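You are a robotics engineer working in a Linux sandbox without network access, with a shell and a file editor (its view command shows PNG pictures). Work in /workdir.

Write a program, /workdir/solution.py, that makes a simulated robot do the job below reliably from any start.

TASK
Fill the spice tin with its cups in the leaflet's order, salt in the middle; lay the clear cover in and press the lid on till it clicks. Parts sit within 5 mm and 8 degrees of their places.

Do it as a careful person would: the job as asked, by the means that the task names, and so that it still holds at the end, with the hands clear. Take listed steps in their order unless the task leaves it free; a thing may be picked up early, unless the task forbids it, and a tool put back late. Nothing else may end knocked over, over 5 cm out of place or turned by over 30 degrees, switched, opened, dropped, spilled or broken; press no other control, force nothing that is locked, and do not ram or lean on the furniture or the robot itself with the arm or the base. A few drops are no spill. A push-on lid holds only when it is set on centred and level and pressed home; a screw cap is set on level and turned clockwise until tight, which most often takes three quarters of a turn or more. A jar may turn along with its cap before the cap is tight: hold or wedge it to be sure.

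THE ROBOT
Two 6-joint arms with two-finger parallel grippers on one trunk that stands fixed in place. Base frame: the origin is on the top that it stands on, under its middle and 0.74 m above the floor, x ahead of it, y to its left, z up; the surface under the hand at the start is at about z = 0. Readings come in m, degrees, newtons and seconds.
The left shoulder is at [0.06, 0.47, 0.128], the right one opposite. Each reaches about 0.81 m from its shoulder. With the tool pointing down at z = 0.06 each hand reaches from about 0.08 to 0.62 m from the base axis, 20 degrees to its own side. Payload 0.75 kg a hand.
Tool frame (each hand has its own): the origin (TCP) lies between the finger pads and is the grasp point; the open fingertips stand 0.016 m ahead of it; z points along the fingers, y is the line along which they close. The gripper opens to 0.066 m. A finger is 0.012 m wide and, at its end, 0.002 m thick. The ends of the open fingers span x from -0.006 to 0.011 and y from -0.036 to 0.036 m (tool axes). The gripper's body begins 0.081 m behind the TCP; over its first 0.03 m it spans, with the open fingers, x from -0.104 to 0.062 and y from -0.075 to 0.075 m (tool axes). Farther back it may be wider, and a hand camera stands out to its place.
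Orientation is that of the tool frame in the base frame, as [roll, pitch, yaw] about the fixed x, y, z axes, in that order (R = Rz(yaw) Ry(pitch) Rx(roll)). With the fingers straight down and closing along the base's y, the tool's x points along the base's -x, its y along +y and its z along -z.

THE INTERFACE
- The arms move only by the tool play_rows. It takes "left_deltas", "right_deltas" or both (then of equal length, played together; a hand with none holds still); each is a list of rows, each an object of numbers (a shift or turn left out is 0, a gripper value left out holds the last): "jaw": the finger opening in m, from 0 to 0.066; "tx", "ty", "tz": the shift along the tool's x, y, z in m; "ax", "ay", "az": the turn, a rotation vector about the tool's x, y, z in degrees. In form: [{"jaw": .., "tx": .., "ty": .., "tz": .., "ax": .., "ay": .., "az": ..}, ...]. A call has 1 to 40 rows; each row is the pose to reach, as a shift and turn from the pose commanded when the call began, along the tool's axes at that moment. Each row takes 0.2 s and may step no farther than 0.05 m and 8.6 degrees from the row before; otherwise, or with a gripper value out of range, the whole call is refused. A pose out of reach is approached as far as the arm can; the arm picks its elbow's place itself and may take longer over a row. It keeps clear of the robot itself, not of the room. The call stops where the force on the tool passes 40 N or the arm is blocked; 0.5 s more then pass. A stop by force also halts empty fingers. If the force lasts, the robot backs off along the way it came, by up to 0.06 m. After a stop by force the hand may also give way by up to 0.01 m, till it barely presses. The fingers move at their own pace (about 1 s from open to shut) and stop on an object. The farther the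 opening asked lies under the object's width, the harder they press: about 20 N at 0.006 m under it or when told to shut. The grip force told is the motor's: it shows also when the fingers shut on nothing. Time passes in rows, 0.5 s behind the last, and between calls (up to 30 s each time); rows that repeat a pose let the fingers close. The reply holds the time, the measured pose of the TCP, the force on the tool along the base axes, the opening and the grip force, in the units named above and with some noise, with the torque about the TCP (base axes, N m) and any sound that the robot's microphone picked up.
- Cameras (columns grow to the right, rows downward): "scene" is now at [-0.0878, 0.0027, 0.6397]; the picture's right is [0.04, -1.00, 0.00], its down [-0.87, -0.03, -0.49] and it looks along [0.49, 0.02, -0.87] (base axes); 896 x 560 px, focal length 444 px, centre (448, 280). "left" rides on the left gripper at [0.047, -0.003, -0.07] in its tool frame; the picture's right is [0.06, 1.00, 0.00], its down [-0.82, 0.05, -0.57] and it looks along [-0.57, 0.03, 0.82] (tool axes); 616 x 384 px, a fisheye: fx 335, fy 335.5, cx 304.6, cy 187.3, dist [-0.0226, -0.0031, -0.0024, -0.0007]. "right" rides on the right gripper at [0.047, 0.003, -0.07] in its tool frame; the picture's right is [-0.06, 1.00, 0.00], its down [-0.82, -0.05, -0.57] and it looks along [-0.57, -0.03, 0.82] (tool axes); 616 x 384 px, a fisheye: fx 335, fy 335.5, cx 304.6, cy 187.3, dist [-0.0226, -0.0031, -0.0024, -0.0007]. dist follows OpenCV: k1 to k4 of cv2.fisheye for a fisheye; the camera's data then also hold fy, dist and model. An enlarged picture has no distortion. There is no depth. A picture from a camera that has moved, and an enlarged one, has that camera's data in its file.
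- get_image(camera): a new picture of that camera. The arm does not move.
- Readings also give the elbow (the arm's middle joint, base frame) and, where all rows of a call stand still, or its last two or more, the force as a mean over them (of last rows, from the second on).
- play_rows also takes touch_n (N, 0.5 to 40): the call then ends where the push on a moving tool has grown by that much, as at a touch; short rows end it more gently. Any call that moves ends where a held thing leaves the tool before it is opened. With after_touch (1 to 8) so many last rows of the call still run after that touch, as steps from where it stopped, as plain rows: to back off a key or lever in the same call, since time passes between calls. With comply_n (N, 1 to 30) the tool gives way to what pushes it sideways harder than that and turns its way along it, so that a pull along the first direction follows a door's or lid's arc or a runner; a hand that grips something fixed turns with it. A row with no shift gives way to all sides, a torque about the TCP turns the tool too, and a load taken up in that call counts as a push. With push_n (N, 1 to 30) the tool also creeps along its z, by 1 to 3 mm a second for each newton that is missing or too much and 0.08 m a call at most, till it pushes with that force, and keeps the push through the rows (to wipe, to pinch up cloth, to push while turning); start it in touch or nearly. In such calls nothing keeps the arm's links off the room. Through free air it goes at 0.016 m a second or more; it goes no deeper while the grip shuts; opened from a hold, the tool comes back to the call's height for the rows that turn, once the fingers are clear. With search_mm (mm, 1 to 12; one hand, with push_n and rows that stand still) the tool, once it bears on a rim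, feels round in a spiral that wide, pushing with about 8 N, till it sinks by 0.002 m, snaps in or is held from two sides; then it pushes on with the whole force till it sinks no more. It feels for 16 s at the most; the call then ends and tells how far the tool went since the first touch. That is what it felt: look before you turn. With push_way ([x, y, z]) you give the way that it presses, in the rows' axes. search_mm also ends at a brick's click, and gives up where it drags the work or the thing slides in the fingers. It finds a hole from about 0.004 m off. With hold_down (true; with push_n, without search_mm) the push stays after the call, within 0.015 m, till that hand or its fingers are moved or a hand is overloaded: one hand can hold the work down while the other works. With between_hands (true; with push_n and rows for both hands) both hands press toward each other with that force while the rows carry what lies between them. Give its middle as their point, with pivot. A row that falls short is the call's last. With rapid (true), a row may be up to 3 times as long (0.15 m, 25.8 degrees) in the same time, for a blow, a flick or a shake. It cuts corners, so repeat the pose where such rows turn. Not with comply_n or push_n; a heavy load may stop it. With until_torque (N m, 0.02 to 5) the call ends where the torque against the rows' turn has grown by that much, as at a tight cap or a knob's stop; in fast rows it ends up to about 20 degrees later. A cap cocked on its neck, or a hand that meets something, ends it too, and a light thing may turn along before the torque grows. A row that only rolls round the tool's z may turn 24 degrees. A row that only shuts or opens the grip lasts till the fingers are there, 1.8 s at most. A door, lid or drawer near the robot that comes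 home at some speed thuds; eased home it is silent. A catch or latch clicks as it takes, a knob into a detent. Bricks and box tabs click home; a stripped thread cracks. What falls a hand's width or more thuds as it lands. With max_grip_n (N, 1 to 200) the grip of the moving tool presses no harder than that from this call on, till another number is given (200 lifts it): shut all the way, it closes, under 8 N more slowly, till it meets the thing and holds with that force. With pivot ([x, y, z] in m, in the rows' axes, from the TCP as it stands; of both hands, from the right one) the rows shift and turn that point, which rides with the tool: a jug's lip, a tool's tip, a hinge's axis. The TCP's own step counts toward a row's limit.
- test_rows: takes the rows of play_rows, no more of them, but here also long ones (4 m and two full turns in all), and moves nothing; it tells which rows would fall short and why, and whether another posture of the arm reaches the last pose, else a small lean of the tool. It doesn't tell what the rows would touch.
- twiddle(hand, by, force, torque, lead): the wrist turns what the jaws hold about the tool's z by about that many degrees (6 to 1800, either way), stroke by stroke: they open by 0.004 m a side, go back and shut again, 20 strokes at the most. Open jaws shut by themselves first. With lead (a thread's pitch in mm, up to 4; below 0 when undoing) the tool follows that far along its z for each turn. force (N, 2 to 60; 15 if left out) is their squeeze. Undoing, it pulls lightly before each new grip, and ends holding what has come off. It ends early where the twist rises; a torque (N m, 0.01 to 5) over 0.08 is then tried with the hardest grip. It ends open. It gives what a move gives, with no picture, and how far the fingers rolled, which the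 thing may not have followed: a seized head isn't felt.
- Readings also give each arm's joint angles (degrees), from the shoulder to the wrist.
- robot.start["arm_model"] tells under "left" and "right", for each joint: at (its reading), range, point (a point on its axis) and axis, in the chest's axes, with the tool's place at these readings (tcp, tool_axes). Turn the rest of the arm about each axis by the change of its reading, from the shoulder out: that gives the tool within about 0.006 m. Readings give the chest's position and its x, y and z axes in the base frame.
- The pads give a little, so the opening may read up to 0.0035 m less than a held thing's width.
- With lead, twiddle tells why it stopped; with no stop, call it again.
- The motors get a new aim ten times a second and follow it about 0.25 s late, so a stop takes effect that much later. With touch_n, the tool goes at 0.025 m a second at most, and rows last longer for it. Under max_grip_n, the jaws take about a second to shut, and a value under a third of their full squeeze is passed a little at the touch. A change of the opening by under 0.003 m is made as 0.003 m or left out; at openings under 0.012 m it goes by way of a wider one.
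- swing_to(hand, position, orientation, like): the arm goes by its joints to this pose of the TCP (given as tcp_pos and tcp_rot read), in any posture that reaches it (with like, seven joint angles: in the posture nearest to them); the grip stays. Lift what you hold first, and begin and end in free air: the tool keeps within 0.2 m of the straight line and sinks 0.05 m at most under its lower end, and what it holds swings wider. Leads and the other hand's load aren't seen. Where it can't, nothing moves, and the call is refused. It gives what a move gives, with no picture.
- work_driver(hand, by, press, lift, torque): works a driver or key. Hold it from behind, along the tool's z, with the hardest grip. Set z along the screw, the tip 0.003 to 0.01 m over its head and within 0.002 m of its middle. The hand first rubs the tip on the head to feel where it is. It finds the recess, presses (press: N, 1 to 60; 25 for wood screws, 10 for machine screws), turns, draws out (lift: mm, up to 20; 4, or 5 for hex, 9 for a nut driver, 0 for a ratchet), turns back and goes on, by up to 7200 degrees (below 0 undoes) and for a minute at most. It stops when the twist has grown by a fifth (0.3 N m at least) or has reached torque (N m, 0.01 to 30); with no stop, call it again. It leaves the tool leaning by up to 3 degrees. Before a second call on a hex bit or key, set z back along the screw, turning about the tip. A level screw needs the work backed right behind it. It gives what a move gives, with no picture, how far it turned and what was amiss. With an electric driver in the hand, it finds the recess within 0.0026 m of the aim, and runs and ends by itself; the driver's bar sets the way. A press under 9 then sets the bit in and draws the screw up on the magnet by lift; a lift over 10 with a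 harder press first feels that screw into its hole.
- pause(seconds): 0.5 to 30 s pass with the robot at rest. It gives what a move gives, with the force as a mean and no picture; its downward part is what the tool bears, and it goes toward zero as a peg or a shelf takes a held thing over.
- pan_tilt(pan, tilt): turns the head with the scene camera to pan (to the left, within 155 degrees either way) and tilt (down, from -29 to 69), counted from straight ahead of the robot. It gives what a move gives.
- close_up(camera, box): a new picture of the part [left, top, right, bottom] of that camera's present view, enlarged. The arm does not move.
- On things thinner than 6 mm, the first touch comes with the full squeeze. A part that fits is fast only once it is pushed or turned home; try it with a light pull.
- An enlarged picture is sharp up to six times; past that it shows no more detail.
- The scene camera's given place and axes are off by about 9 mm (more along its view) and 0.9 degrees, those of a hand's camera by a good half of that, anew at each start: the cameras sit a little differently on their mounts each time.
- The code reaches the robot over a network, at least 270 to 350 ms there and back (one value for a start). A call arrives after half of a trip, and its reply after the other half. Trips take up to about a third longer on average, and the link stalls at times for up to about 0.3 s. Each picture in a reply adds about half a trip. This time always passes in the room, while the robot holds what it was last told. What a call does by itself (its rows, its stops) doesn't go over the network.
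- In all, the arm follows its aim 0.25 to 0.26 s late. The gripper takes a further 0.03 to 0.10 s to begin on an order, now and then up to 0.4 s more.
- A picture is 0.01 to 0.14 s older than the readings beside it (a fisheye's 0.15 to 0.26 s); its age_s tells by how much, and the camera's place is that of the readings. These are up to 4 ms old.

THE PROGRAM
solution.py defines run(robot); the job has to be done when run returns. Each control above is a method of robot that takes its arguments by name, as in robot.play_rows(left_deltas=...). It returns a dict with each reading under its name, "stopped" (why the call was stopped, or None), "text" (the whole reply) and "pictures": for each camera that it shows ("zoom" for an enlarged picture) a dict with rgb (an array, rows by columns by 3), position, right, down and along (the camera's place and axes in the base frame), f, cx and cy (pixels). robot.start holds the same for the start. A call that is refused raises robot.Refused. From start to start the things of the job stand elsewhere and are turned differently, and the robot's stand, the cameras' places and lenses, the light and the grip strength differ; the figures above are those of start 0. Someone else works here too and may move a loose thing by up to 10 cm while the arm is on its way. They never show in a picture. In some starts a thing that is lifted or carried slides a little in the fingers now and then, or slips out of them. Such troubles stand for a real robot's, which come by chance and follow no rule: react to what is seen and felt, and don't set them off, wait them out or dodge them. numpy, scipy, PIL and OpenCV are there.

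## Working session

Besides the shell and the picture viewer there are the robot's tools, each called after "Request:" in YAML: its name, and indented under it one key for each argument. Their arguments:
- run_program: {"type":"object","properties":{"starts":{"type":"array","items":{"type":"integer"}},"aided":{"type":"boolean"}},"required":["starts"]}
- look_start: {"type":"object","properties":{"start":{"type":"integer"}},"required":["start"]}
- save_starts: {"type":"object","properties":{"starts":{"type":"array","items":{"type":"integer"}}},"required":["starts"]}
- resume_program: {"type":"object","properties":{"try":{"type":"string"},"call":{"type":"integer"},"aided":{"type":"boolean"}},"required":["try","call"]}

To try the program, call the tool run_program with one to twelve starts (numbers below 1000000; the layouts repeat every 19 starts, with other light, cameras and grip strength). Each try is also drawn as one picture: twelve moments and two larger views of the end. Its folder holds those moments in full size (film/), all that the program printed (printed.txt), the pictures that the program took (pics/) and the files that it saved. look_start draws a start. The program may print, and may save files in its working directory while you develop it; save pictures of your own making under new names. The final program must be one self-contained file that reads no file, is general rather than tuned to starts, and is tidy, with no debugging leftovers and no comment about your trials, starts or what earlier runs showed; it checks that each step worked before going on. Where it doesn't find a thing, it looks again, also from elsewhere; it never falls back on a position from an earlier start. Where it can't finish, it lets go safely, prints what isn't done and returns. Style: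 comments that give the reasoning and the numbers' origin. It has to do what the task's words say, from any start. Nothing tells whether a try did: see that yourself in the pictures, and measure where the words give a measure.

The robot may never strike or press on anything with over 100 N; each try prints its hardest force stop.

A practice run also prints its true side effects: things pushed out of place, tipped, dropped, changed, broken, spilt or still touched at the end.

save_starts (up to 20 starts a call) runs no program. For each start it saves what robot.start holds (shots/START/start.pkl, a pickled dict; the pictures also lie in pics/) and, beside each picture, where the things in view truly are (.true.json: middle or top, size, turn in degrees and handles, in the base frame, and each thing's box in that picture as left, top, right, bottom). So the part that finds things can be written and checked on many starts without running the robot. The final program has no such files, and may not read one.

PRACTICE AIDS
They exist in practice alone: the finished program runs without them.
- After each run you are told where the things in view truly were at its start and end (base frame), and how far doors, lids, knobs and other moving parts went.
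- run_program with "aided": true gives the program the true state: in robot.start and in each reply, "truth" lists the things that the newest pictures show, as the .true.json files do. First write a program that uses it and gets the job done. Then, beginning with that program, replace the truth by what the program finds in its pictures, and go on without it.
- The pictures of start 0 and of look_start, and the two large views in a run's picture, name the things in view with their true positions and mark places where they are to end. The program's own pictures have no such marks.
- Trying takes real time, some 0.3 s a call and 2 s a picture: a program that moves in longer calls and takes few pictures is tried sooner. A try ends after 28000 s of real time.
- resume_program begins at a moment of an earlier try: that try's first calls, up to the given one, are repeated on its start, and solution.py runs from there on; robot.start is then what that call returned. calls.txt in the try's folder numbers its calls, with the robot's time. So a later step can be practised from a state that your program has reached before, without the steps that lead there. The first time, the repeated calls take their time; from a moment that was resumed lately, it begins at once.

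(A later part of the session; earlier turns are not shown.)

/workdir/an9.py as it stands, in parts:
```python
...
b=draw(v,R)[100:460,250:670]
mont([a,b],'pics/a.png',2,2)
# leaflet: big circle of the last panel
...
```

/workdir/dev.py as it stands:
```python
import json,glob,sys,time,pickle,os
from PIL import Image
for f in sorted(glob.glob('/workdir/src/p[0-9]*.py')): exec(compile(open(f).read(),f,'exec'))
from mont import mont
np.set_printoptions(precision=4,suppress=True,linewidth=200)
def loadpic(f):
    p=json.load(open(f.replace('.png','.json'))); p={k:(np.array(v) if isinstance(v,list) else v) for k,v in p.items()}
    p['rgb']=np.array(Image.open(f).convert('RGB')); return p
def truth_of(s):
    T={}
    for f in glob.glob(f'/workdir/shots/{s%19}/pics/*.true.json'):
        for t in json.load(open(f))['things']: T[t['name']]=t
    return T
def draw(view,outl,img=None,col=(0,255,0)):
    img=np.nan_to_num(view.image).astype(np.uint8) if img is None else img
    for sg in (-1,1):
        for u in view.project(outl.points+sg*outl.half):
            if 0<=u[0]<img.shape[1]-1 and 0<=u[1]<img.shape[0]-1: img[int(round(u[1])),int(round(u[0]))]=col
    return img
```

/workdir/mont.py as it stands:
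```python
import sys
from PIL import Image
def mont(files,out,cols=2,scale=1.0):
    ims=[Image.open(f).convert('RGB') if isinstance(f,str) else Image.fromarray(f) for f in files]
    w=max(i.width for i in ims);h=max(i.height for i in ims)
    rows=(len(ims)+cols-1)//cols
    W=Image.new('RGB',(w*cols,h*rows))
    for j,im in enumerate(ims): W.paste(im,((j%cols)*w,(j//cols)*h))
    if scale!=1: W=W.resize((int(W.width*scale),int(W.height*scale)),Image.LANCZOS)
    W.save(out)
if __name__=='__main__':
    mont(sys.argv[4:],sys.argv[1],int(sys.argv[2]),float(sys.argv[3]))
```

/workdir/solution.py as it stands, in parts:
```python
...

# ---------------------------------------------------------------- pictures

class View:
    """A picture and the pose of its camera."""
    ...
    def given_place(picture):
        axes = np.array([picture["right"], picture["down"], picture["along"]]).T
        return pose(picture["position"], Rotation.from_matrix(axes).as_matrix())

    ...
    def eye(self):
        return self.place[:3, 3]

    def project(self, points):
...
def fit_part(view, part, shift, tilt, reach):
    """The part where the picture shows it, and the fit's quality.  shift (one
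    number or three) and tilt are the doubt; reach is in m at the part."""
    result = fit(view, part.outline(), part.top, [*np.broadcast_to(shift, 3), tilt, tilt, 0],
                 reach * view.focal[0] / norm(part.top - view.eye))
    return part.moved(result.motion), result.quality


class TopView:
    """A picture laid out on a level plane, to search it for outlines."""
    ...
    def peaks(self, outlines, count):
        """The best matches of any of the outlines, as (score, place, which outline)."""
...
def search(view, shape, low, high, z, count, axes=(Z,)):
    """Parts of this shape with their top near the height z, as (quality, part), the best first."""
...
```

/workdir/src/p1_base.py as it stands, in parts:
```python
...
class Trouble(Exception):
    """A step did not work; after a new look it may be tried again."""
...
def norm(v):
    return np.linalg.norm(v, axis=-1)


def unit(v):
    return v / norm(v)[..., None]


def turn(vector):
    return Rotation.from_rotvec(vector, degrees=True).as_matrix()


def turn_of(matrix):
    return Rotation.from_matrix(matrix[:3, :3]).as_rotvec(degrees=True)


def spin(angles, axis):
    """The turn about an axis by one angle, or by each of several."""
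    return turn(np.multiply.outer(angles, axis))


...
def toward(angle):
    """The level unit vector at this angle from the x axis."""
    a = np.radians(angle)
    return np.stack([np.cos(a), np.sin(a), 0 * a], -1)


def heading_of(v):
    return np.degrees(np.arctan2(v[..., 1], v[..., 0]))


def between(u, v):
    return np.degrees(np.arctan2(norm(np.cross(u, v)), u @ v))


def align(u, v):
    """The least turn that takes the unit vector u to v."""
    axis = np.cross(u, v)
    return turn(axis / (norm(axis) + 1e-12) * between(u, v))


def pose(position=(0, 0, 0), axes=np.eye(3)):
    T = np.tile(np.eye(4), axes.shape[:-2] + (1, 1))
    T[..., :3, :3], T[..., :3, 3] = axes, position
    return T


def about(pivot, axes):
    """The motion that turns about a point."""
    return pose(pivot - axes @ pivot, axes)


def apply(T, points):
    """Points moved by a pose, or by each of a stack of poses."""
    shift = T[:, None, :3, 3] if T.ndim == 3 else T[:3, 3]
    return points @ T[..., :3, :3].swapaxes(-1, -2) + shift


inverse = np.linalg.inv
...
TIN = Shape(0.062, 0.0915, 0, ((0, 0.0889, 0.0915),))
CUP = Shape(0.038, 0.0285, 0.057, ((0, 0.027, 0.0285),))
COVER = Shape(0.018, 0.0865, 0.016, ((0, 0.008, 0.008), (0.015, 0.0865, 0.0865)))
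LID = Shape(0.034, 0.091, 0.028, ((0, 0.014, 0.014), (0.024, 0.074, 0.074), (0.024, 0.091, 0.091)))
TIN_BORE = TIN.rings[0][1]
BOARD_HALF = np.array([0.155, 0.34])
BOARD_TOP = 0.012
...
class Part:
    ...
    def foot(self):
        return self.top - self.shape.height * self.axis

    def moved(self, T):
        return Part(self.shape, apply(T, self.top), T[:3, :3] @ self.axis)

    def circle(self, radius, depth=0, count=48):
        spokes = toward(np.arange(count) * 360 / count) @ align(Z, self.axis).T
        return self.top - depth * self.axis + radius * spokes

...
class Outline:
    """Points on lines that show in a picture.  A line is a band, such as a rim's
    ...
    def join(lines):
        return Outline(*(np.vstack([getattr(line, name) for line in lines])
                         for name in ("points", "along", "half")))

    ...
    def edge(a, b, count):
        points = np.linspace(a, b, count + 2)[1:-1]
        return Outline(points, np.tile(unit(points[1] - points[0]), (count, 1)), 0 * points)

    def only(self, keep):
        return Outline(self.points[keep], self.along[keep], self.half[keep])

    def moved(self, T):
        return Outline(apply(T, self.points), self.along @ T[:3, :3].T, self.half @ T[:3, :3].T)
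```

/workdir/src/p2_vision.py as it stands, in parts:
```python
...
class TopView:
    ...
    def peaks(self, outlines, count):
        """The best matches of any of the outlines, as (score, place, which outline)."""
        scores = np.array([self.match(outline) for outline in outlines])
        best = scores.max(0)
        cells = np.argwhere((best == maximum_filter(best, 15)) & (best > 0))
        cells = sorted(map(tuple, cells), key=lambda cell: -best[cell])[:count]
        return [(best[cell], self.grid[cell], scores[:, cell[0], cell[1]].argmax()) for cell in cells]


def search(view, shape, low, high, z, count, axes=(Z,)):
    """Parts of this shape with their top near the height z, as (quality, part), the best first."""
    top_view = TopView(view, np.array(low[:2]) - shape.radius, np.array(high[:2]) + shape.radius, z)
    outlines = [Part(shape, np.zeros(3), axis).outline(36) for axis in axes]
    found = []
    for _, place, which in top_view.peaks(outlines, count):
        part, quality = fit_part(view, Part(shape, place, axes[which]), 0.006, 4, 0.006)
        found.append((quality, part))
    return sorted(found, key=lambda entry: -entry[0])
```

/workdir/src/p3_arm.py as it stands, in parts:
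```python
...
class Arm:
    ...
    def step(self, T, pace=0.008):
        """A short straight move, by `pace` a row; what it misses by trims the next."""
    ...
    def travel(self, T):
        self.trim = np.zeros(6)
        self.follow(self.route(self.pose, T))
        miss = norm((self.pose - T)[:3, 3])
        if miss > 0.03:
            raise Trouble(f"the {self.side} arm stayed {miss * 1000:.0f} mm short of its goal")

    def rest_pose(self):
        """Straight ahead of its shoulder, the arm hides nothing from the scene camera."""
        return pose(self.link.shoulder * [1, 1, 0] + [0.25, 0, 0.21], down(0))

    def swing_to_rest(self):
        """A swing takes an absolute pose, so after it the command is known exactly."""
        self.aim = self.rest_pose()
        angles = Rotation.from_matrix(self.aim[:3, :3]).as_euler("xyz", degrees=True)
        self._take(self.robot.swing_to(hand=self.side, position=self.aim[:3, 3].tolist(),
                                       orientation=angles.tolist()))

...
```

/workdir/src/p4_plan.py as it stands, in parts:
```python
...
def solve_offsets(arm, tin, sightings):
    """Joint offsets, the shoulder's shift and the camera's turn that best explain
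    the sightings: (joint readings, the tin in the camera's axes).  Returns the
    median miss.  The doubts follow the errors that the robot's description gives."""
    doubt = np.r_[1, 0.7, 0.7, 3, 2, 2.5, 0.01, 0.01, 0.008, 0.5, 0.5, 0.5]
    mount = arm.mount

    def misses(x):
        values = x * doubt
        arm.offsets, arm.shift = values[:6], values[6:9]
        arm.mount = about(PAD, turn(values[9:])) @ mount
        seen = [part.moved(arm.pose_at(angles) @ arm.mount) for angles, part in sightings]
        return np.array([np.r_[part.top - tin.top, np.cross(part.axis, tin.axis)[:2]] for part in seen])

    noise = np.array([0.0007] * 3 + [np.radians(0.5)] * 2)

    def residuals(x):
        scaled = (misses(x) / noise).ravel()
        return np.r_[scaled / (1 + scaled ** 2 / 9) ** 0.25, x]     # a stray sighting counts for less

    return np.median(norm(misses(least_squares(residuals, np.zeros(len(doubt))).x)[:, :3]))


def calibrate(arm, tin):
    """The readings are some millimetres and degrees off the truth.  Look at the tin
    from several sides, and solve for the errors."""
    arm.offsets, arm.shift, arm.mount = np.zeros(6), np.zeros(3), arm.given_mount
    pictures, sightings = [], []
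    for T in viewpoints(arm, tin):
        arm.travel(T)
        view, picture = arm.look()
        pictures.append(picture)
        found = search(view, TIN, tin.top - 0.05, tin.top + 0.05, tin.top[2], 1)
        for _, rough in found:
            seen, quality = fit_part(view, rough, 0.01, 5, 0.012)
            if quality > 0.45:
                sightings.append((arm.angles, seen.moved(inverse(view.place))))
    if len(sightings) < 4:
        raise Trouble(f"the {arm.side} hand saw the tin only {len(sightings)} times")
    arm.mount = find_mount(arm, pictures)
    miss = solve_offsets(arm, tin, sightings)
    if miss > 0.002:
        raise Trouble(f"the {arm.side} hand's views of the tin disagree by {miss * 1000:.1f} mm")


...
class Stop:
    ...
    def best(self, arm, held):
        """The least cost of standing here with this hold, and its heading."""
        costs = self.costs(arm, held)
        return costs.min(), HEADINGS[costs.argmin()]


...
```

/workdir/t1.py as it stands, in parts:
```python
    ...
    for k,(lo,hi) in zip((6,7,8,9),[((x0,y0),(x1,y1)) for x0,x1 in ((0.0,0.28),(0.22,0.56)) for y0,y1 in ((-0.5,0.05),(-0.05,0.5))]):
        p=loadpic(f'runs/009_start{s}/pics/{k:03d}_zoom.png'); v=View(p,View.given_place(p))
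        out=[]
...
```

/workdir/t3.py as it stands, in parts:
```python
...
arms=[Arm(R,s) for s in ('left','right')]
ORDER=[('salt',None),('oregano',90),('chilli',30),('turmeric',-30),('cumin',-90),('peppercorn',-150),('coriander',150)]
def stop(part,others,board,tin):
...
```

```bash
cd /workdir && cat > src/p5_scene.py <<'E'
# ---------------------------------------------------------------- the scene camera

# The spices' colours under white light, roughly, as red, green and blue.
SPICES = {"salt": (235, 232, 222), "oregano": (125, 150, 65), "chilli": (205, 50, 40),
          "turmeric": (240, 165, 30), "cumin": (135, 88, 52), "peppercorn": (62, 58, 54),
          "coriander": (210, 180, 120)}
SPICE_DEPTH = 0.009     # under the cup's rim
# A cup with one side over the board's edge leans by up to some 25 degrees.
CUP_AXES = [Z] + [spin(tilt, toward(way)) @ Z for tilt in (12, 24) for way in range(0, 360, 45)]


def hue(colour):
    """Red and blue against green, and brightness, as logarithms: so a change of
    light shifts all alike.  Brightness varies with shadow and counts for less."""
    red, green, blue = np.log(np.asarray(colour) + 10.0).T
    return np.stack([red - green, 0.7 * (blue - green), 0.35 * green], -1)


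def seen_into(tin, eye, points):
    """Which points inside the tin are not hidden by its wall."""
    share = ((tin.top - points) @ tin.axis) / ((eye - points) @ tin.axis)
    return norm(points + share[:, None] * (eye - points) - tin.top) < TIN_BORE - 0.001


def inside(tin, part):
    return norm((part.top - tin.top)[:2]) < TIN_BORE - 0.01


def cup_outline(cup, tin, eye):
    outline = cup.outline()
    return outline.only(seen_into(tin, eye, outline.points)) if inside(tin, cup) else outline


def spice_colour(view, cup, tin):
    points = np.vstack([cup.circle(radius, SPICE_DEPTH, 24) for radius in (0.004, 0.008, 0.012, 0.016)])
    if inside(tin, cup):
        points = points[seen_into(tin, view.eye, points)]
    colours = view.colours(points) if len(points) else np.empty((0, 3))
    colours = colours[~np.isnan(colours[:, 0])]
    return hue(np.median(colours, 0)) if len(colours) else np.full(3, 9.0)


def board_outline():
    corners = np.c_[BOARD_HALF * [[1, 1], [-1, 1], [-1, -1], [1, -1]], np.zeros(4)]
    return Outline.join([Outline.edge(corners[k - 1], corners[k], 20) for k in range(4)])


class Scene:
    """What stands where, as the scene camera sees it."""
    # The table within the arms' reach, in four overlapping close-ups.
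    QUARTERS = [((x0, y0), (x1, y1)) for x0, x1 in ((0, 0.28), (0.26, 0.58))
                for y0, y1 in ((-0.52, 0.01), (-0.01, 0.52))]

    def __init__(self, robot):
        self.robot = robot
        self.parts = {}
        self.colours = {name: hue(colour) for name, colour in SPICES.items()}
        self.level = np.eye(4)      # corrects the camera's given place
        self.whole = self.board = None

    @property
    def tin(self):
        return self.parts["tin"]

    def aim(self, pan, tilt):
        self.robot.pan_tilt(pan=pan, tilt=tilt)
        picture = self.robot.get_image(camera="scene")["pictures"]["scene"]
        self.whole = View(picture, self.level @ View.given_place(picture))

    def close_up(self, points):
        pixels = self.whole.project(points)
        box = np.clip([pixels.min(0), pixels.max(0)], 0, self.whole.image.shape[1::-1])
        picture = self.robot.close_up(camera="scene", box=box.ravel().tolist())["pictures"]["zoom"]
        return View(picture, self.level @ View.given_place(picture))

    def close_up_of(self, part, margin=0.015):
        return self.close_up(np.vstack([part.circle(part.shape.radius + margin, depth) for depth in (-0.02, 0.03)]))

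    def find_tin(self):
        """Find the tin, and level the camera on it: its rim is a level circle at a known height."""
        rim = BOARD_TOP + TIN.height
        for _, rough in search(self.whole, TIN, (0.05, -0.4), (0.55, 0.4), rim, 4):
            view = self.close_up_of(rough, 0.03)
            tin, quality = fit_part(view, rough, 0.01, 2, 0.012)
            # The lid's ring is as large, but it lies 50 mm lower.
            if quality > 0.5 and abs(tin.top[2] - rim) < 0.025 and between(tin.axis, Z) < 5:
                change = pose((rim - tin.top[2]) * Z) @ about(tin.top, align(tin.axis, Z))
                self.level, self.whole.place = change @ self.level, change @ self.whole.place
                self.parts["tin"] = tin.moved(change)
                return
        raise Trouble("the tin was not found")

    def find_board(self):
        top_view = TopView(self.whole, (0, -0.6), (0.7, 0.6), BOARD_TOP)
        turns = [pose(axes=spin(angle, Z)) for angle in range(-15, 16)]
        for _, place, which in top_view.peaks([board_outline().moved(T) for T in turns], 1):
            rough = pose(place) @ turns[which]
            result = fit(self.whole, board_outline().moved(rough), place, [0.004, 0.004, 0.002, 0, 0, 1], 6)
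            if result.quality > 0.3:
                self.board = pose(-BOARD_TOP * Z) @ result.motion @ rough
                return
        raise Trouble("the board was not found")

    def survey(self):
        """Find the cups, the lid and the cover, wherever they are."""
        found = {CUP: [], LID: [], COVER: []}
        for low, high in self.QUARTERS:
            view = self.close_up(np.array(list(product((low[0] - 0.03, high[0] + 0.03),
                                                       (low[1] - 0.03, high[1] + 0.03), [0.04]))))
            for shape, count, axes in ((CUP, 10, CUP_AXES), (LID, 2, [Z]), (COVER, 4, [Z])):
                for quality, part in search(view, shape, low, high, BOARD_TOP + shape.height - 0.002, count, axes):
                    on_board = apply(inverse(self.board), part.top)
                    # Beyond the board stands the leaflet, with its printed cups.
                    printed = on_board[0] > BOARD_HALF[0] and abs(on_board[1]) < 0.27
                    if not printed and not inside(self.tin, part) and abs(part.foot[2]) < 0.035:
                        colour = spice_colour(view, part, self.tin) if shape is CUP else None
                        found[shape].append((quality, part, colour))
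        self.parts = {"tin": self.tin}
        for name, shape, least in (("lid", LID, 0.4), ("cover", COVER, 0.3)):
            free = [(quality, part) for quality, part, _ in found[shape] if quality > least
                    and all(norm((part.top - other.top)[:2]) > 0.1 for other in self.parts.values())]
            if free:
                self.parts[name] = max(free, key=lambda entry: entry[0])[1]
        self.name_cups(found[CUP] + self.cups_in_tin())

    def cups_in_tin(self):
        view = self.close_up_of(self.tin)
        cups = []
        for _, rough in search(view, CUP, self.tin.top - 0.065, self.tin.top + 0.065, self.seat(None).top[2], 10):
            if inside(self.tin, rough):
                cup, quality = self.fit_in_tin(view, rough)
                cups.append((quality, cup, spice_colour(view, cup, self.tin)))
        return cups

    def fit_in_tin(self, view, rough):
        """A cup in the tin.  One that stands on the floor is measured best at the floor's known height."""
        outline = cup_outline(rough, self.tin, view.eye)
        result = fit(view, outline, rough.top, [0.004] * 3 + [5, 5, 0], 30)
        cup, floor = rough.moved(result.motion), self.seat(None).top[2]
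        if abs(cup.top[2] - floor) < 0.006 and between(cup.axis, Z) < 4:
            sight = cup.top - view.eye
            cup = Part(CUP, view.eye + sight * (floor - view.eye[2]) / sight[2], Z)
            result = fit(view, cup_outline(cup, self.tin, view.eye), cup.top, [0.001, 0.001, 0, 0, 0, 0], 3)
            cup = cup.moved(result.motion)
        return cup, result.quality

    def name_cups(self, candidates):
        """Give each spice the cup that matches its colour best, allowing for the light's colour."""
        cups = []
        for entry in sorted(candidates, key=lambda entry: -entry[0]):
            if entry[0] > 0.33 and all(norm((entry[1].top - other[1].top)[:2]) > 0.045 for other in cups):
                cups.append(entry)
        if not cups:
            return
        qualities, colours = (np.array([entry[k] for entry in cups]) for k in (0, 2))
        known = np.array(list(self.colours.values()))
        light = np.zeros(3)
        for _ in range(3):
            misfit = norm(colours[None] - light - known[:, None])
            spices, picks = linear_sum_assignment(np.minimum(misfit, 0.6) - 0.5 * np.minimum(qualities, 0.7))
            light = np.median(colours[picks] - known[spices], 0)
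        for spice, pick in zip(spices, picks):
            if misfit[spice, pick] < 0.4:
                self.parts[list(self.colours)[spice]] = cups[pick][1]

    def seat(self, angle):
        """A cup in its place: in the middle (None), or in the ring at this angle."""
        offset = 0 if angle is None else RING * toward(angle)
        return Part(CUP, self.tin.foot + offset + (TIN_FLOOR + CUP.height) * Z, Z)


E
python3 - <<'E'
s=open('src/p1_base.py').read()
s=s.replace('''BOARD_HALF =''','''TIN_FLOOR = 0.002
# The ring of cups stands 0.6 mm off the wall, which may guide a cup; that leaves
# 2.8 mm to the salt cup, on whose rim it would catch.
RING = TIN_BORE - CUP.radius - 0.0006
BOARD_HALF =''')
open('src/p1_base.py','w').write(s)
E
cat > devtail.py <<'E'
# ======== development only
import pickle, time, traceback
np.set_printoptions(precision=4,suppress=True,linewidth=220)
DEV=dict(n=0,fits=[],truth={},calls=[],t=0)
class Proxy:
    def __init__(s,robot): s.r=robot; s.start=robot.start; s.Refused=robot.Refused; s.note(robot.start)
    def note(s,rep):
        for t in rep.get('truth') or []: DEV['truth'][t['name']]=t
        for k,p in (rep.get('pictures') or {}).items(): p['tag']='%03d_%s'%(DEV['n'],k)
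        DEV['t']=rep.get('t',DEV['t'])
    def __getattr__(s,name):
        f=getattr(s.r,name)
        def g(**kw):
            DEV['n']+=1; rep=f(**kw); s.note(rep)
            DEV['calls'].append((DEV['n'],name,kw,{k:v for k,v in rep.items() if k!='pictures'}))
            if name=='play_rows':
                extra=[l for l in rep['text'].split('\n') if not l.startswith(('t:','left_','right_','chest','head'))]
                if extra: print('   [%d]'%DEV['n'],' / '.join(extra)[:300])
            return rep
        return g
_vi=View.__init__
def _init(s,picture,place): _vi(s,picture,place); s.tag=picture.get('tag')
View.__init__=_init
_fit=fit
def fit(view,outline,pivot,doubt,reach,axes=np.eye(3)):
    r=_fit(view,outline,pivot,doubt,reach,axes)
    import sys
    fr=sys._getframe(1); who=fr.f_code.co_name+'<'+fr.f_back.f_code.co_name
    if 'search' not in who:
        DEV['fits'].append(dict(tag=view.tag,who=who,place=view.place.copy(),mask=np.packbits(np.isnan(view.image[...,0])),outline=(outline.points,outline.along,outline.half),pivot=pivot,doubt=doubt,reach=reach,axes=axes,motion=r.motion,q=r.quality))
        print('   fit',view.tag,who,'q %.2f'%r.quality,'shift',np.round((apply(r.motion,pivot)-pivot)*1e3,1),'turn',np.round(turn_of(r.motion),1),'sd',np.round(np.sqrt(np.diag(r.spread)[:3])*1e3,1))
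    return r
_step=Arm.step
def _st(s,T,*a,**k):
    p0=s.pose; _step(s,T,*a,**k); e=(s.pose-T)[:3,3]*1e3; A=spin(s.angles[0],Z)
    print('   step[%d] z %.1f err r,t,z'%(DEV['n'],s.pose[2,3]*1e3),np.round(e@A,1),'rot',np.round(turn_of(s.pose[:3,:3]@T[:3,:3].T)@A,1),'way',s.way[:3],'trim',np.round(s.trim[:3],2),'bend %.0f'%s.angles[2])
Arm.step=_st
def true_rel():
    T=DEV['truth']
    if 'round spice tin' not in T: return
    c=np.array(T['round spice tin']['centre']); out=['tin %s'%c]
    for n,t in T.items():
        d=np.array(t.get('centre',[9,9,9]))-c
        if norm(d[:2])<0.09 and 'round' not in n and 'board' not in n: out.append('%s r%.0f a%.1f z%.0f t%s'%(n[:4],norm(d[:2])*1e3,heading_of(d),t['centre'][2]*1e3,t.get('tilt')))
    print('   TRUE',' | '.join(out))
def dev_run(f,robot):
    try: f(Proxy(robot))
    except Exception: traceback.print_exc(file=__import__('sys').stdout)
    finally: pickle.dump(DEV,open('dev.pkl','wb'))
E
cat > tail_survey.py <<'E'
def main(robot):
    arms=[Arm(robot,s) for s in ('left','right')]
    for a in arms: a.swing_to_rest()
    S=Scene(robot); S.aim(0,57); S.find_tin(); S.find_board(); S.survey()
    S.close_up(apply(S.board,np.array([[0.165,-0.25,0],[0.165,0.25,0],[0.26,0.25,0.27],[0.26,-0.25,0.27]])))
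    T=DEV['truth']
    for n,p in S.parts.items():
        t=[v for k,v in T.items() if n in k and (n!='tin' or 'round' in k)][0]
        print(n,np.round((p.top-p.axis*p.shape.height/2-t['centre'])*1e3),'tilt %.0f/%s'%(between(p.axis,Z),t['tilt']))
    for a in arms:
        calibrate(a,S.tin); print(a.side,a.offsets.round(1),a.shift*1e3,((a.mount-a.given_mount)[:3,3]*1e3).round(1),turn_of(inverse(a.given_mount)@a.mount).round(1))
        a.travel(a.rest_pose())
def run(robot): dev_run(main,robot)
E
cat src/p*.py devtail.py tail_survey.py > solution.py
```

```text
(no output)
```

Request:
run_program:
  starts: [1]
  aided: true

```text
start 1: the program ran to its end; ended at 9 s after 8 calls; force stops 0; side effects: none; picture: runs/012_start1/film.png
truly, at the start (base frame, m): round spice tin middle [0.22, -0.005, 0.043], turned -90.0 degrees; salt cup middle [0.061, -0.161, 0.019], turned 135.0 degrees; turmeric cup middle [0.135, 0.282, 0.031], turned 87.0 degrees; chilli cup middle [0.377, -0.005, 0.031], turned -90.0 degrees; oregano cup middle [0.095, -0.303, 0.027], turned -176.0 degrees; coriander cup middle [0.377, 0.083, 0.031], turned -90.0 degrees; peppercorn cup middle [0.064, 0.153, 0.019], turned 12.0 degrees; cumin cup middle [0.377, -0.093, 0.031], turned -90.0 degrees; clear cover middle [0.313, 0.227, 0.021], turned -90.0 degrees; spice tin lid middle [0.277, -0.298, 0.029], turned -92.0 degrees; dark wooden board middle [0.265, -0.005, 0.006], turned -90.0 degrees; red napkin middle [0.256, 0.485, 0.021], its own corners [[0.215, 0.505, 0.001], [0.241, 0.385, 0.003], [0.231, 0.545, 0.03], [0.266, 0.573, 0.001]], 20% lying open; spice tin leaflet middle [0.525, -0.005, 0.133], turned -90.0 degrees
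truly, at the end (base frame, m): round spice tin middle [0.22, -0.005, 0.043], turned -90.0 degrees; salt cup middle [0.061, -0.161, 0.019], turned 135.0 degrees; turmeric cup middle [0.135, 0.282, 0.031], turned 87.0 degrees; chilli cup middle [0.377, -0.005, 0.031], turned -90.0 degrees; oregano cup middle [0.095, -0.303, 0.027], turned -176.0 degrees; coriander cup middle [0.377, 0.083, 0.031], turned -90.0 degrees; peppercorn cup middle [0.064, 0.153, 0.019], turned 12.0 degrees; cumin cup middle [0.377, -0.093, 0.031], turned -90.0 degrees; clear cover middle [0.313, 0.227, 0.021], turned -90.0 degrees; spice tin lid middle [0.277, -0.298, 0.029], turned -92.0 degrees; red napkin middle [0.256, 0.485, 0.021], its own corners [[0.215, 0.505, 0.001], [0.241, 0.385, 0.003], [0.231, 0.545, 0.03], [0.266, 0.573, 0.001]], 20% lying open; red tape gun middle [0.059, 0.766, 0.029], turned 10.0 degrees
   fit 005_zoom fit_part<find_tin q 0.88 shift [ 25.1   5.7 -39.7] turn [-7. -2.  0.] sd [0.1 0.  0.3]
   fit 006_zoom fit_part<find_tin q 0.17 shift [-8.7  1.6  7.4] turn [-2.7  1.7  0. ] sd [0.5 0.1 0.6]
   fit 007_zoom fit_part<find_tin q 0.16 shift [-0.5 -2.6 -2.1] turn [-1.8  0.7  0. ] sd [0.2 0.5 0.6]
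   fit 008_zoom fit_part<find_tin q 0.16 shift [ 1.2  3.2 -6.5] turn [-0.1 -0.4  0. ] sd [0.2 0.5 0.8]
Traceback (most recent call last):
  File "solution.py", line 1048, in dev_run
    try: f(Proxy(robot))
         ~^^^^^^^^^^^^^^
  File "solution.py", line 1054, in main
    S=Scene(robot); S.aim(0,57); S.find_tin(); S.find_board(); S.survey()
                                 ~~~~~~~~~~^^
  File "solution.py", line 921, in find_tin
    raise Trouble("the tin was not found")
<run_path>.Trouble: the tin was not found
```

```bash
cd /workdir && wc -l src/*.py && cat >> dev.py <<'E'
def replay(run,i,show=True):
    D=pickle.load(open(f'{run}/dev.pkl','rb')) if isinstance(run,str) else run
    F=D['fits'][i]; p=loadpic(f"{run}/pics/{F['tag']}.png"); v=View(p,F['place'])
    m=np.unpackbits(F['mask'])[:v.image[...,0].size].reshape(v.image.shape[:2])>0
    raw=p['rgb'].copy(); raw[m]=raw[m]//2+[60,0,60]; v.image[m]=np.nan
    O=Outline(*F['outline']); img=draw(v,O,raw,(255,0,0)); img=draw(v,O.moved(F['motion']),img)
    return v,O,F,img
def fits(run,tag):
    D=pickle.load(open(f'{run}/dev.pkl','rb')); return [i for i,F in enumerate(D['fits']) if F['tag'].startswith(tag)]
def show(run,tags,cols=2,scale=1.0):
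    ims=[]
    for t in tags:
        img=None
        for i in fits(run,t):
            v,O,F,im=replay(run,i)
            img=im if img is None else draw(v,O.moved(F['motion']),img)
        ims.append(img if img is not None else glob.glob(f'{run}/pics/{t}*.png')[0])
    mont(ims,'pics/a.png',cols,scale)
E
python3 - <<'E'
from dev import *
r='runs/012_start1'; show(r,['004','005'],2,0.9)
v,O,F,img=replay(r,0); print(F['pivot'],apply(F['motion'],F['pivot']),v.eye)
E
```

```text
  192 src/p1_base.py
  231 src/p2_vision.py
  240 src/p3_arm.py
  167 src/p4_plan.py
  171 src/p5_scene.py
 1001 totalTraceback (most recent call last):
  File "<stdin>", line 2, in <module>
  File "/workdir/dev.py", line 36, in show
    ims.append(img if img is not None else glob.glob(f'{run}/pics/{t}*.png')[0])
                                           ~~~~~~~~~~~~~~~~~~~~~~~~~~~~~~~~~^^^
IndexError: list index out of range
```

View /workdir/pics/a.png

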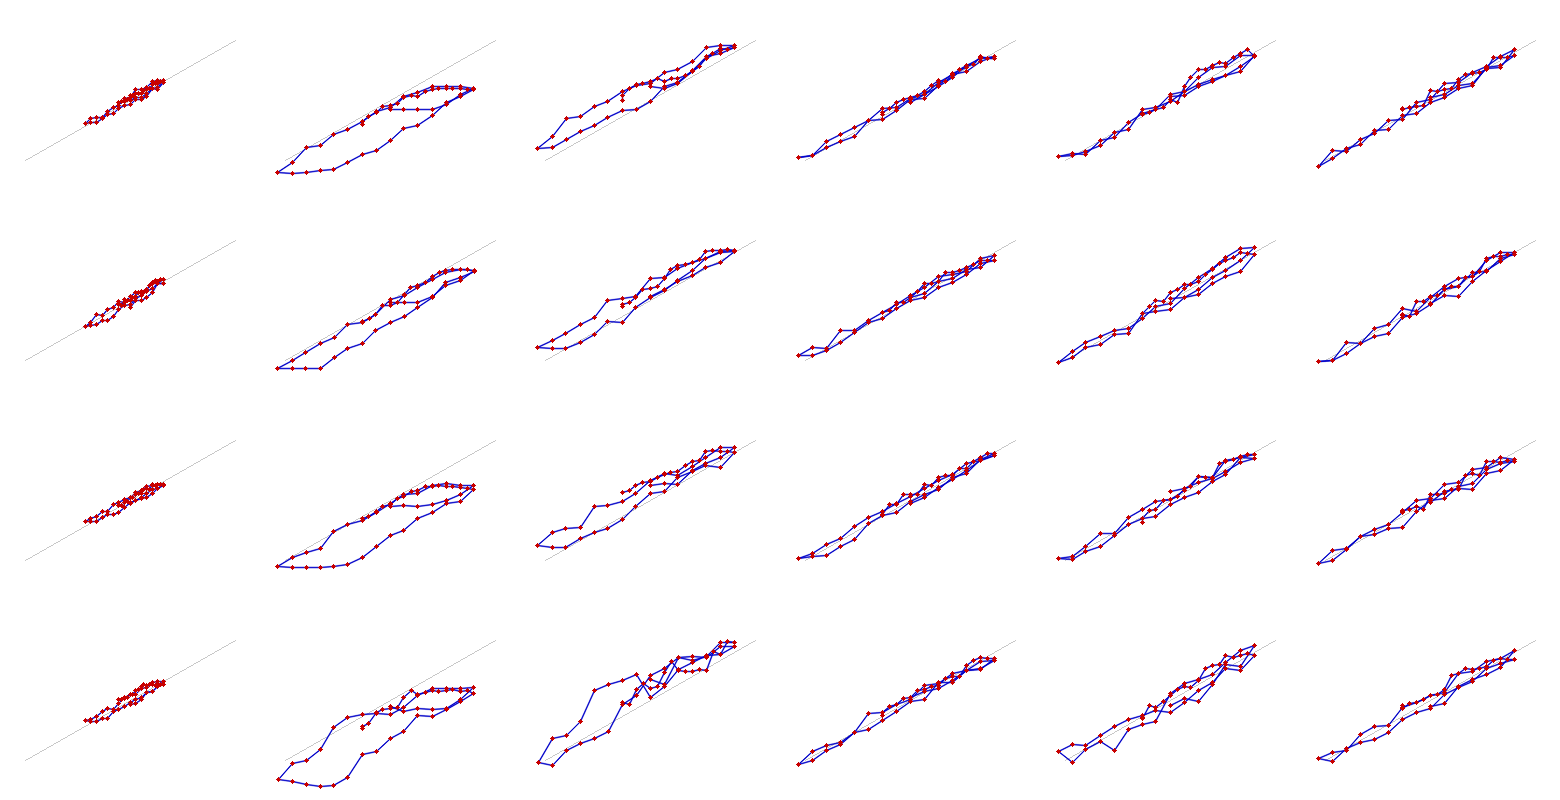

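```bash
cd /workdir && rm -f pics/a.png; ls runs/012_start1/pics/*.png; cat runs/012_start1/calls.txt; python3 - <<'E'
from dev import *
D=pickle.load(open('runs/012_start1/dev.pkl','rb')); F=D['fits'][0]; print(F['pivot'],apply(F['motion'],F['pivot']),F['place'][:3,3])
for c in D['calls'][2:5]: print(c[:3],c[3].get('taken'),c[3]['text'][:200].replace('\n','|'))
E
```

```text
runs/012_start1/pics/000_left.png
runs/012_start1/pics/000_right.png
runs/012_start1/pics/000_scene.png
runs/012_start1/pics/005_scene.png
runs/012_start1/pics/006_zoom.png
runs/012_start1/pics/007_zoom.png
runs/012_start1/pics/008_zoom.png
runs/012_start1/pics/009_zoom.png
1 1.5 s swing_to
2 4.1 s swing_to
3 5.6 s pan_tilt
4 5.9 s get_image
5 6.7 s close_up
6 7.2 s close_up
7 7.7 s close_up
8 8.2 s close_up
[ 0.2072 -0.0263  0.074 ] [ 0.2323 -0.0206  0.0342] [-0.0765  0.0003  0.6344]
(3, 'pan_tilt', {'pan': 0, 'tilt': 57}) None t: 5.6|left_tcp_pos: [0.3099, 0.4699, 0.2057]|left_tcp_rot: [-180.0, -1.1, -179.9]|left_ft_force: [2.1, -0.3, 0.7]|left_moment: [-0.01, 0.09, -0.01]|left_opening: 0.066|left_gripper_force: 0.1|left_jo
(4, 'get_image', {'camera': 'scene'})  taken
(5, 'close_up', {'camera': 'scene', 'box': [379.4282906580019, 251.15475858518715, 555.3531387786753, 420.05257687908136]}) None 3.32 times; it has an f, cx and cy of its own
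```

```bash
cd /workdir && sed -i "s/p\['tag'\]='%03d_%s'%(DEV\['n'\],k)/p['tag']='%03d_%s'%(DEV['n']+sum(c[1]=='pan_tilt' for c in DEV['calls']),k)/" devtail.py && python3 - <<'E'
from dev import *
D=pickle.load(open('runs/012_start1/dev.pkl','rb'))
for F in D['fits']: F['tag']='%03d_zoom'%(int(F['tag'][:3])+1)
pickle.dump(D,open('runs/012_start1/dev.pkl','wb'))
show('runs/012_start1',['005','006'],2,0.8)
p=loadpic('runs/012_start1/pics/005_scene.png'); print(p['position'],p['along'])
E
```

```text
[-0.0765  0.0003  0.6344] [ 0.5448  0.0005 -0.8385]
```

View /workdir/pics/a.png

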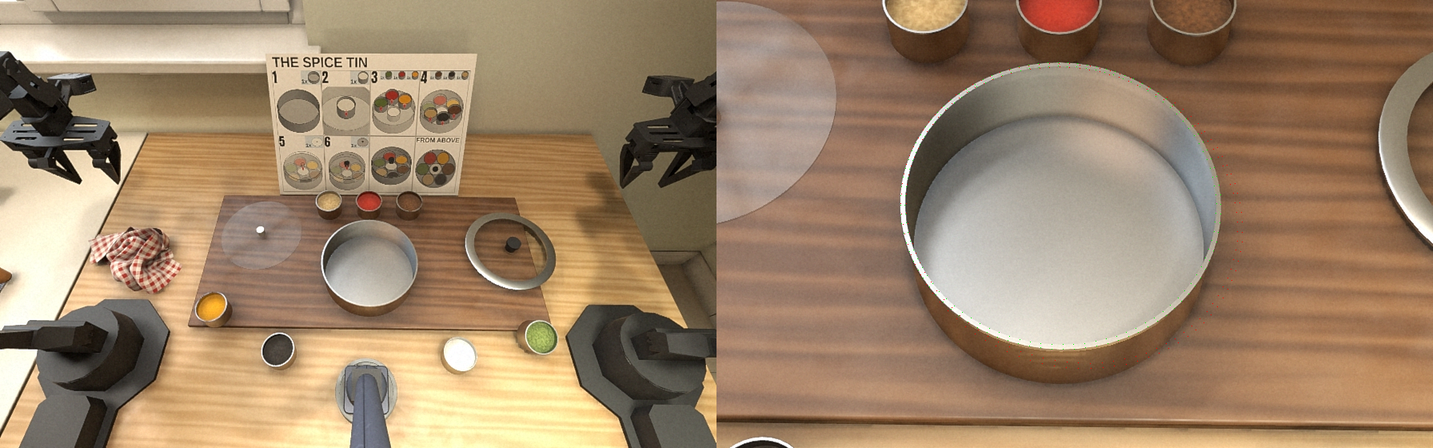

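```bash
cd /workdir && python3 - <<'E'
from dev import *
print({tuple(truth_of(s)['round spice tin']['size']) for s in range(19)})
for r in ['012_start1/pics/006_zoom']+['009_start%d/pics/008_zoom'%s for s in range(4)]:
    p=loadpic('runs/'+r+'.png'); s=int(r.split('/')[0].split('start')[1]); t=np.array(truth_of(s)['round spice tin']['centre'])+0.031*Z
    v=View(p,View.given_place(p)); F=search(v,TIN,t-0.05,t+0.05,0.074,1); pt,q=fit_part(v,F[0][1],0.02,3,0.012)
    print(r,p['f'],p['cx'],p['cy'],'rough',F[0][1].top-t,F[0][1].axis,'fit',pt.top-t,pt.axis,round(q,2), 'dist ratio',norm(pt.top-v.eye)/norm(t-v.eye))
for s in range(19):
    p=loadpic(f'shots/{s}/pics/000_scene.png'); t=np.array(truth_of(s)['round spice tin']['centre'])+0.031*Z
    v=View(p,View.given_place(p)); F=search(v,TIN,t-0.05,t+0.05,0.074,1); pt,q=fit_part(v,F[0][1],0.02,2,0.012)
    print(s,round(p['f'],1),np.round((pt.top-t)*1e3),pt.axis.round(3),round(q,2),end=' ; ' if s%2==0 else '\n')
E
```

```text
{(0.183, 0.183, 0.062)}
012_start1/pics/006_zoom 1466.0 383.7 95.5 rough [-0.006  -0.0199 -0.008 ] [ 0.0495 -0.0511  0.9975] fit [ 0.0123 -0.0156 -0.0398] [0.0037 0.0092 1.    ] 0.87 dist ratio 1.065157004465827
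009_start0/pics/008_zoom 1083.2 82.2 241.3 rough [ 0.0144 -0.003  -0.003 ] [-0.0148  0.0029  0.9999] fit [ 0.0145 -0.003  -0.0033] [-0.0156  0.0029  0.9999] 0.77 dist ratio 1.0157433072031556
009_start1/pics/008_zoom 1063.3 81.5 242.4 rough [-0.002  -0.0089 -0.0102] [0.0376 0.0809 0.996 ] fit [ 0.015  -0.0152 -0.039 ] [0.0007 0.0068 1.    ] 0.87 dist ratio 1.0656647204850862
009_start2/pics/008_zoom 1082.6 81.4 240.2 rough [-0.0137  0.0031 -0.0044] [ 0.0275 -0.0104  0.9996] fit [-0.0107  0.0028 -0.009 ] [ 0.0187 -0.0104  0.9998] 0.9 dist ratio 1.0023022862673168
009_start3/pics/008_zoom 1082.6 81.2 242.4 rough [ 0.0068  0.0145 -0.0033] [-0.0085 -0.004   1.    ] fit [ 0.0068  0.0145 -0.0034] [-0.0087 -0.004   1.    ] 0.83 dist ratio 1.0080725747191297
0 444.1 [15. -4. -6.] [-0.03   0.011  0.999] 0.65 ; 1 442.2 [  5. -17. -42.] [-0.005  0.01   1.   ] 0.74
2 348.6 [-10.  -7. -12.] [0.005 0.002 1.   ] 0.83 ; 3 355.8 [ 9. 14. -4.] [-0.023 -0.001  1.   ] 0.72
4 362.6 [ 7. 17.  2.] [-0.025 -0.014  1.   ] 0.63 ; 5 376.8 [  3.  -9. -15.] [-0.02  0.    1.  ] 0.62
6 353.4 [-5. -1. -2.] [-0.016 -0.026  1.   ] 0.63 ; 7 333.8 [-1. -9. -9.] [-0.023 -0.006  1.   ] 0.66
8 353.2 [12.  5.  7.] [-0.033 -0.004  0.999] 0.67 ; 9 420.3 [-13. -27. -15.] [-0.012  0.004  1.   ] 0.69
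10 349.3 [-9. -2.  3.] [-0.009 -0.007  1.   ] 0.73 ; 11 385.8 [  8.   3. -13.] [-0.011  0.015  1.   ] 0.73
12 362.0 [-8. -3. -5.] [-0.028 -0.007  1.   ] 0.63 ; 13 397.2 [ 4. -3. -1.] [-0.024  0.01   1.   ] 0.62
14 405.6 [ 7. -5.  1.] [-0.037 -0.002  0.999] 0.73 ; 15 375.6 [ 0. -4.  7.] [-0.023 -0.007  1.   ] 0.61
16 372.8 [ 14.  -6. -14.] [-0.028 -0.006  1.   ] 0.68 ; 17 373.3 [ 9. -3. -7.] [-0.027 -0.012  1.   ] 0.64
18 399.3 [  9. -10.  -2.] [-0.024  0.     1.   ] 0.8 ; 
```

```bash
cd /workdir && cat > t4.py <<'E'
from dev import *
for s in (0,1,2,3):
    T=truth_of(s); obs=[]
    for k in (6,7,8,9):
        p=loadpic(f'runs/009_start{s}/pics/{k:03d}_zoom.png'); v=View(p,View.given_place(p))
        for n,t in T.items():
            sh=CUP if n.endswith('cup') else TIN if 'round' in n else None
            if sh is None or t['tilt']: continue
            c=np.array(t['centre'])+sh.height/2*Z; u=v.project(c)
            if not(60<u[0]<830 and 60<u[1]<500): continue
            F=search(v,sh,c-0.03,c+0.03,c[2]-(0.03 if s==1 else 0),1)
            pt,q=fit_part(v,replace(F[0][1],axis=Z),0.02,2,0.01)
            if q>0.55: obs.append((n,c,apply(inverse(v.place),pt.top),v.place))
    P=obs[0][3]
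    for free in (0,1):
        def res(x):
            M=pose(x[:3])@P@pose(axes=turn(x[3:6])); r=[]
            for n,c,y,_ in obs:
                y=y*[1,1,1+x[6]*free]; e=apply(M,y)-c; d=unit(c-P[:3,3]); al=e@d
                r.append(np.r_[(e-al*d)/0.0005,al/(0.001 if 'round' in n else 0.004)])
            return np.ravel(r)
        S=least_squares(res,np.zeros(7)); print(s,len(obs),'pos',(S.x[:3]*1e3).round(1),'rot',S.x[3:6].round(2),'fscale',round(S.x[6],4),'rms',np.sqrt((S.fun**2).mean()).round(2))
E
python3 t4.py
```

```text
0 10 pos [ 0.7  7.2 14.3] rot [-1.48  0.28 -0.81] fscale 0.0 rms 1.55
0 10 pos [ 34.2   5.3 -21.3] rot [-1.97  0.14 -0.83] fscale -0.0678 rms 1.36
1 11 pos [-12.3  12.9  38.1] rot [-0.15 -0.34 -0.66] fscale 0.0 rms 1.36
1 11 pos [ 7.7 12.4 13. ] rot [-0.2  -0.4  -0.64] fscale -0.049 rms 1.06
2 9 pos [6.7 3.5 4.8] rot [ 0.58  0.32 -1.21] fscale 0.0 rms 2.11
2 9 pos [ 28.4   4.4 -19. ] rot [ 0.39  0.42 -1.2 ] fscale -0.0463 rms 2.03
3 9 pos [ 3.2 -8.3  4.4] rot [-0.68  0.51 -0.04] fscale 0.0 rms 2.28
3 9 pos [ 30.6 -10.3 -25.9] rot [-1.01  0.37 -0.06] fscale -0.0591 rms 2.13
```

```bash
cd /workdir && python3 - <<'E'
s=open('src/p2_vision.py').read()
s=s[:s.index('def search(')]+'''def search(view, shape, low, high, count, heights, axes=(Z,), doubt=(0.006, 4)):
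    """Parts of this shape between two corners, with their top near one of the heights and
    their axis near one of the axes: the best `count` as (quality, part), the best first."""
    top_view = TopView(view, np.array(low[:2]) - shape.radius, np.array(high[:2]) + shape.radius, heights[0])
    guesses = [Part(shape, (z - heights[0]) * Z, axis) for z, axis in product(heights, axes)]
    found = []
    for place, which in top_view.peaks([guess.outline(36) for guess in guesses], count):
        part, quality = fit_part(view, guesses[which].moved(pose(place)), *doubt, doubt[0])
        found.append((quality, part))
    return sorted(found, key=lambda entry: -entry[0])


'''
s=s.replace("as (score, place, which outline)","as (place, which outline)").replace("[(best[cell], self.grid[cell],","[(self.grid[cell],")
open('src/p2_vision.py','w').write(s)
s=open('src/p4_plan.py').read()
s=s.replace('''        found = search(view, TIN, tin.top - 0.05, tin.top + 0.05, tin.top[2], 1)
        for _, rough in found:
            seen, quality = fit_part(view, rough, 0.01, 5, 0.012)
            if quality > 0.45:
                sightings.append((arm.angles, seen.moved(inverse(view.place))))
''','''        heights = tin.top[2] + np.array([0, -0.008, 0.008, -0.016, 0.016])
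        for quality, seen in search(view, TIN, tin.top - 0.06, tin.top + 0.06, 2, heights, doubt=(0.012, 4))[:1]:
            if quality > 0.45:
                sightings.append((arm.angles, seen.moved(inverse(view.place))))
''').replace("0.01, 0.01, 0.008, 0.5","0.015, 0.015, 0.008, 0.5")
open('src/p4_plan.py','w').write(s)
s=open('src/p5_scene.py').read()
a=s.index("        for _, rough in search(self.whole, TIN"); b=s.index('        raise Trouble("the tin was not found")')
s=s[:a]+'''        heights = rim + np.array([0, -0.02, 0.02, -0.04, 0.04])     # the camera may be far off along its view
        for _, rough in search(self.whole, TIN, (0.05, -0.4), (0.55, 0.4), 4, heights, doubt=(0.015, 2)):
            view = self.close_up_of(rough, 0.03)
            tin, quality = fit_part(view, replace(rough, axis=Z), 0.015, 2, 0.01)
            lid = Part(LID, tin.top + LID.rings[-1][0] * Z, Z)      # its ring is as large as the tin's rim
            if quality > max(0.5, fit_part(view, lid, 0.01, 2, 0.005)[1]) and between(tin.axis, Z) < 5:
                along = view.place[:3, 2]
                change = pose(along * (rim - tin.top[2]) / along[2]) @ about(tin.top, align(tin.axis, Z))
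                self.level, self.whole.place = change @ self.level, change @ self.whole.place
                self.parts["tin"] = tin.moved(change)
                return
'''+s[b:]
s=s.replace("for _, place, which in top_view","for place, which in top_view")
s=s.replace("search(view, shape, low, high, BOARD_TOP + shape.height - 0.002, count, axes)","search(view, shape, low, high, count, [BOARD_TOP + shape.height], axes)")
s=s.replace("self.tin.top + 0.065, self.seat(None).top[2], 10)","self.tin.top + 0.065, 10, [self.seat(None).top[2]])")
open('src/p5_scene.py','w').write(s)
E
sed -i 's/    finally: pickle.dump(DEV,open(.dev.pkl.,.wb.))/    finally: pickle.dump(DEV,open("dev.pkl","wb"))/' devtail.py
python3 - <<'E'
s=open('/workdir/devtail.py').read()
s=s.replace("DEV=dict(","import builtins\n_LOG=open('log.txt','w')\ndef print(*a,**k): builtins.print(*a,file=_LOG,flush=True)\nDEV=dict(")
s=s.replace("traceback.print_exc(file=__import__('sys').stdout)","print(traceback.format_exc()); builtins.print(traceback.format_exc()[-400:])")
open('/workdir/devtail.py','w').write(s)
E
cat src/p*.py devtail.py tail_survey.py > solution.py
```

```text
(no output)
```

Request:
run_program:
  starts: [1]
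  aided: true

```text
start 1: the program ran to its end; ended at 87 s after 37 calls; force stops 0; side effects: none; picture: runs/013_start1/film.png
truly, at the start (base frame, m): round spice tin middle [0.22, -0.005, 0.043], turned -90.0 degrees; salt cup middle [0.061, -0.161, 0.019], turned 135.0 degrees; turmeric cup middle [0.135, 0.282, 0.031], turned 87.0 degrees; chilli cup middle [0.377, -0.005, 0.031], turned -90.0 degrees; oregano cup middle [0.095, -0.303, 0.027], turned -176.0 degrees; coriander cup middle [0.377, 0.083, 0.031], turned -90.0 degrees; peppercorn cup middle [0.064, 0.153, 0.019], turned 12.0 degrees; cumin cup middle [0.377, -0.093, 0.031], turned -90.0 degrees; clear cover middle [0.313, 0.227, 0.021], turned -90.0 degrees; spice tin lid middle [0.277, -0.298, 0.029], turned -92.0 degrees; dark wooden board middle [0.265, -0.005, 0.006], turned -90.0 degrees; red napkin middle [0.256, 0.485, 0.021], its own corners [[0.215, 0.505, 0.001], [0.241, 0.385, 0.003], [0.231, 0.545, 0.03], [0.266, 0.573, 0.001]], 20% lying open; spice tin leaflet middle [0.525, -0.005, 0.133], turned -90.0 degrees
truly, at the end (base frame, m): round spice tin middle [0.22, -0.005, 0.043], turned -90.0 degrees; salt cup middle [0.061, -0.161, 0.019], turned 135.0 degrees; turmeric cup middle [0.135, 0.282, 0.031], turned 87.0 degrees; chilli cup middle [0.377, -0.005, 0.031], turned -90.0 degrees; oregano cup middle [0.095, -0.303, 0.027], turned -176.0 degrees; coriander cup middle [0.377, 0.083, 0.031], turned -90.0 degrees; peppercorn cup middle [0.064, 0.153, 0.019], turned 12.0 degrees; cumin cup middle [0.377, -0.093, 0.031], turned -90.0 degrees; clear cover middle [0.313, 0.227, 0.021], turned -90.0 degrees; spice tin lid middle [0.277, -0.298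, 0.029], turned -92.0 degrees; red napkin middle [0.256, 0.485, 0.021], its own corners [[0.215, 0.505, 0.001], [0.241, 0.385, 0.003], [0.231, 0.545, 0.03], [0.266, 0.573, 0.001]], 20% lying open; red tape gun middle [0.059, 0.766, 0.029], turned 10.0 degrees
```

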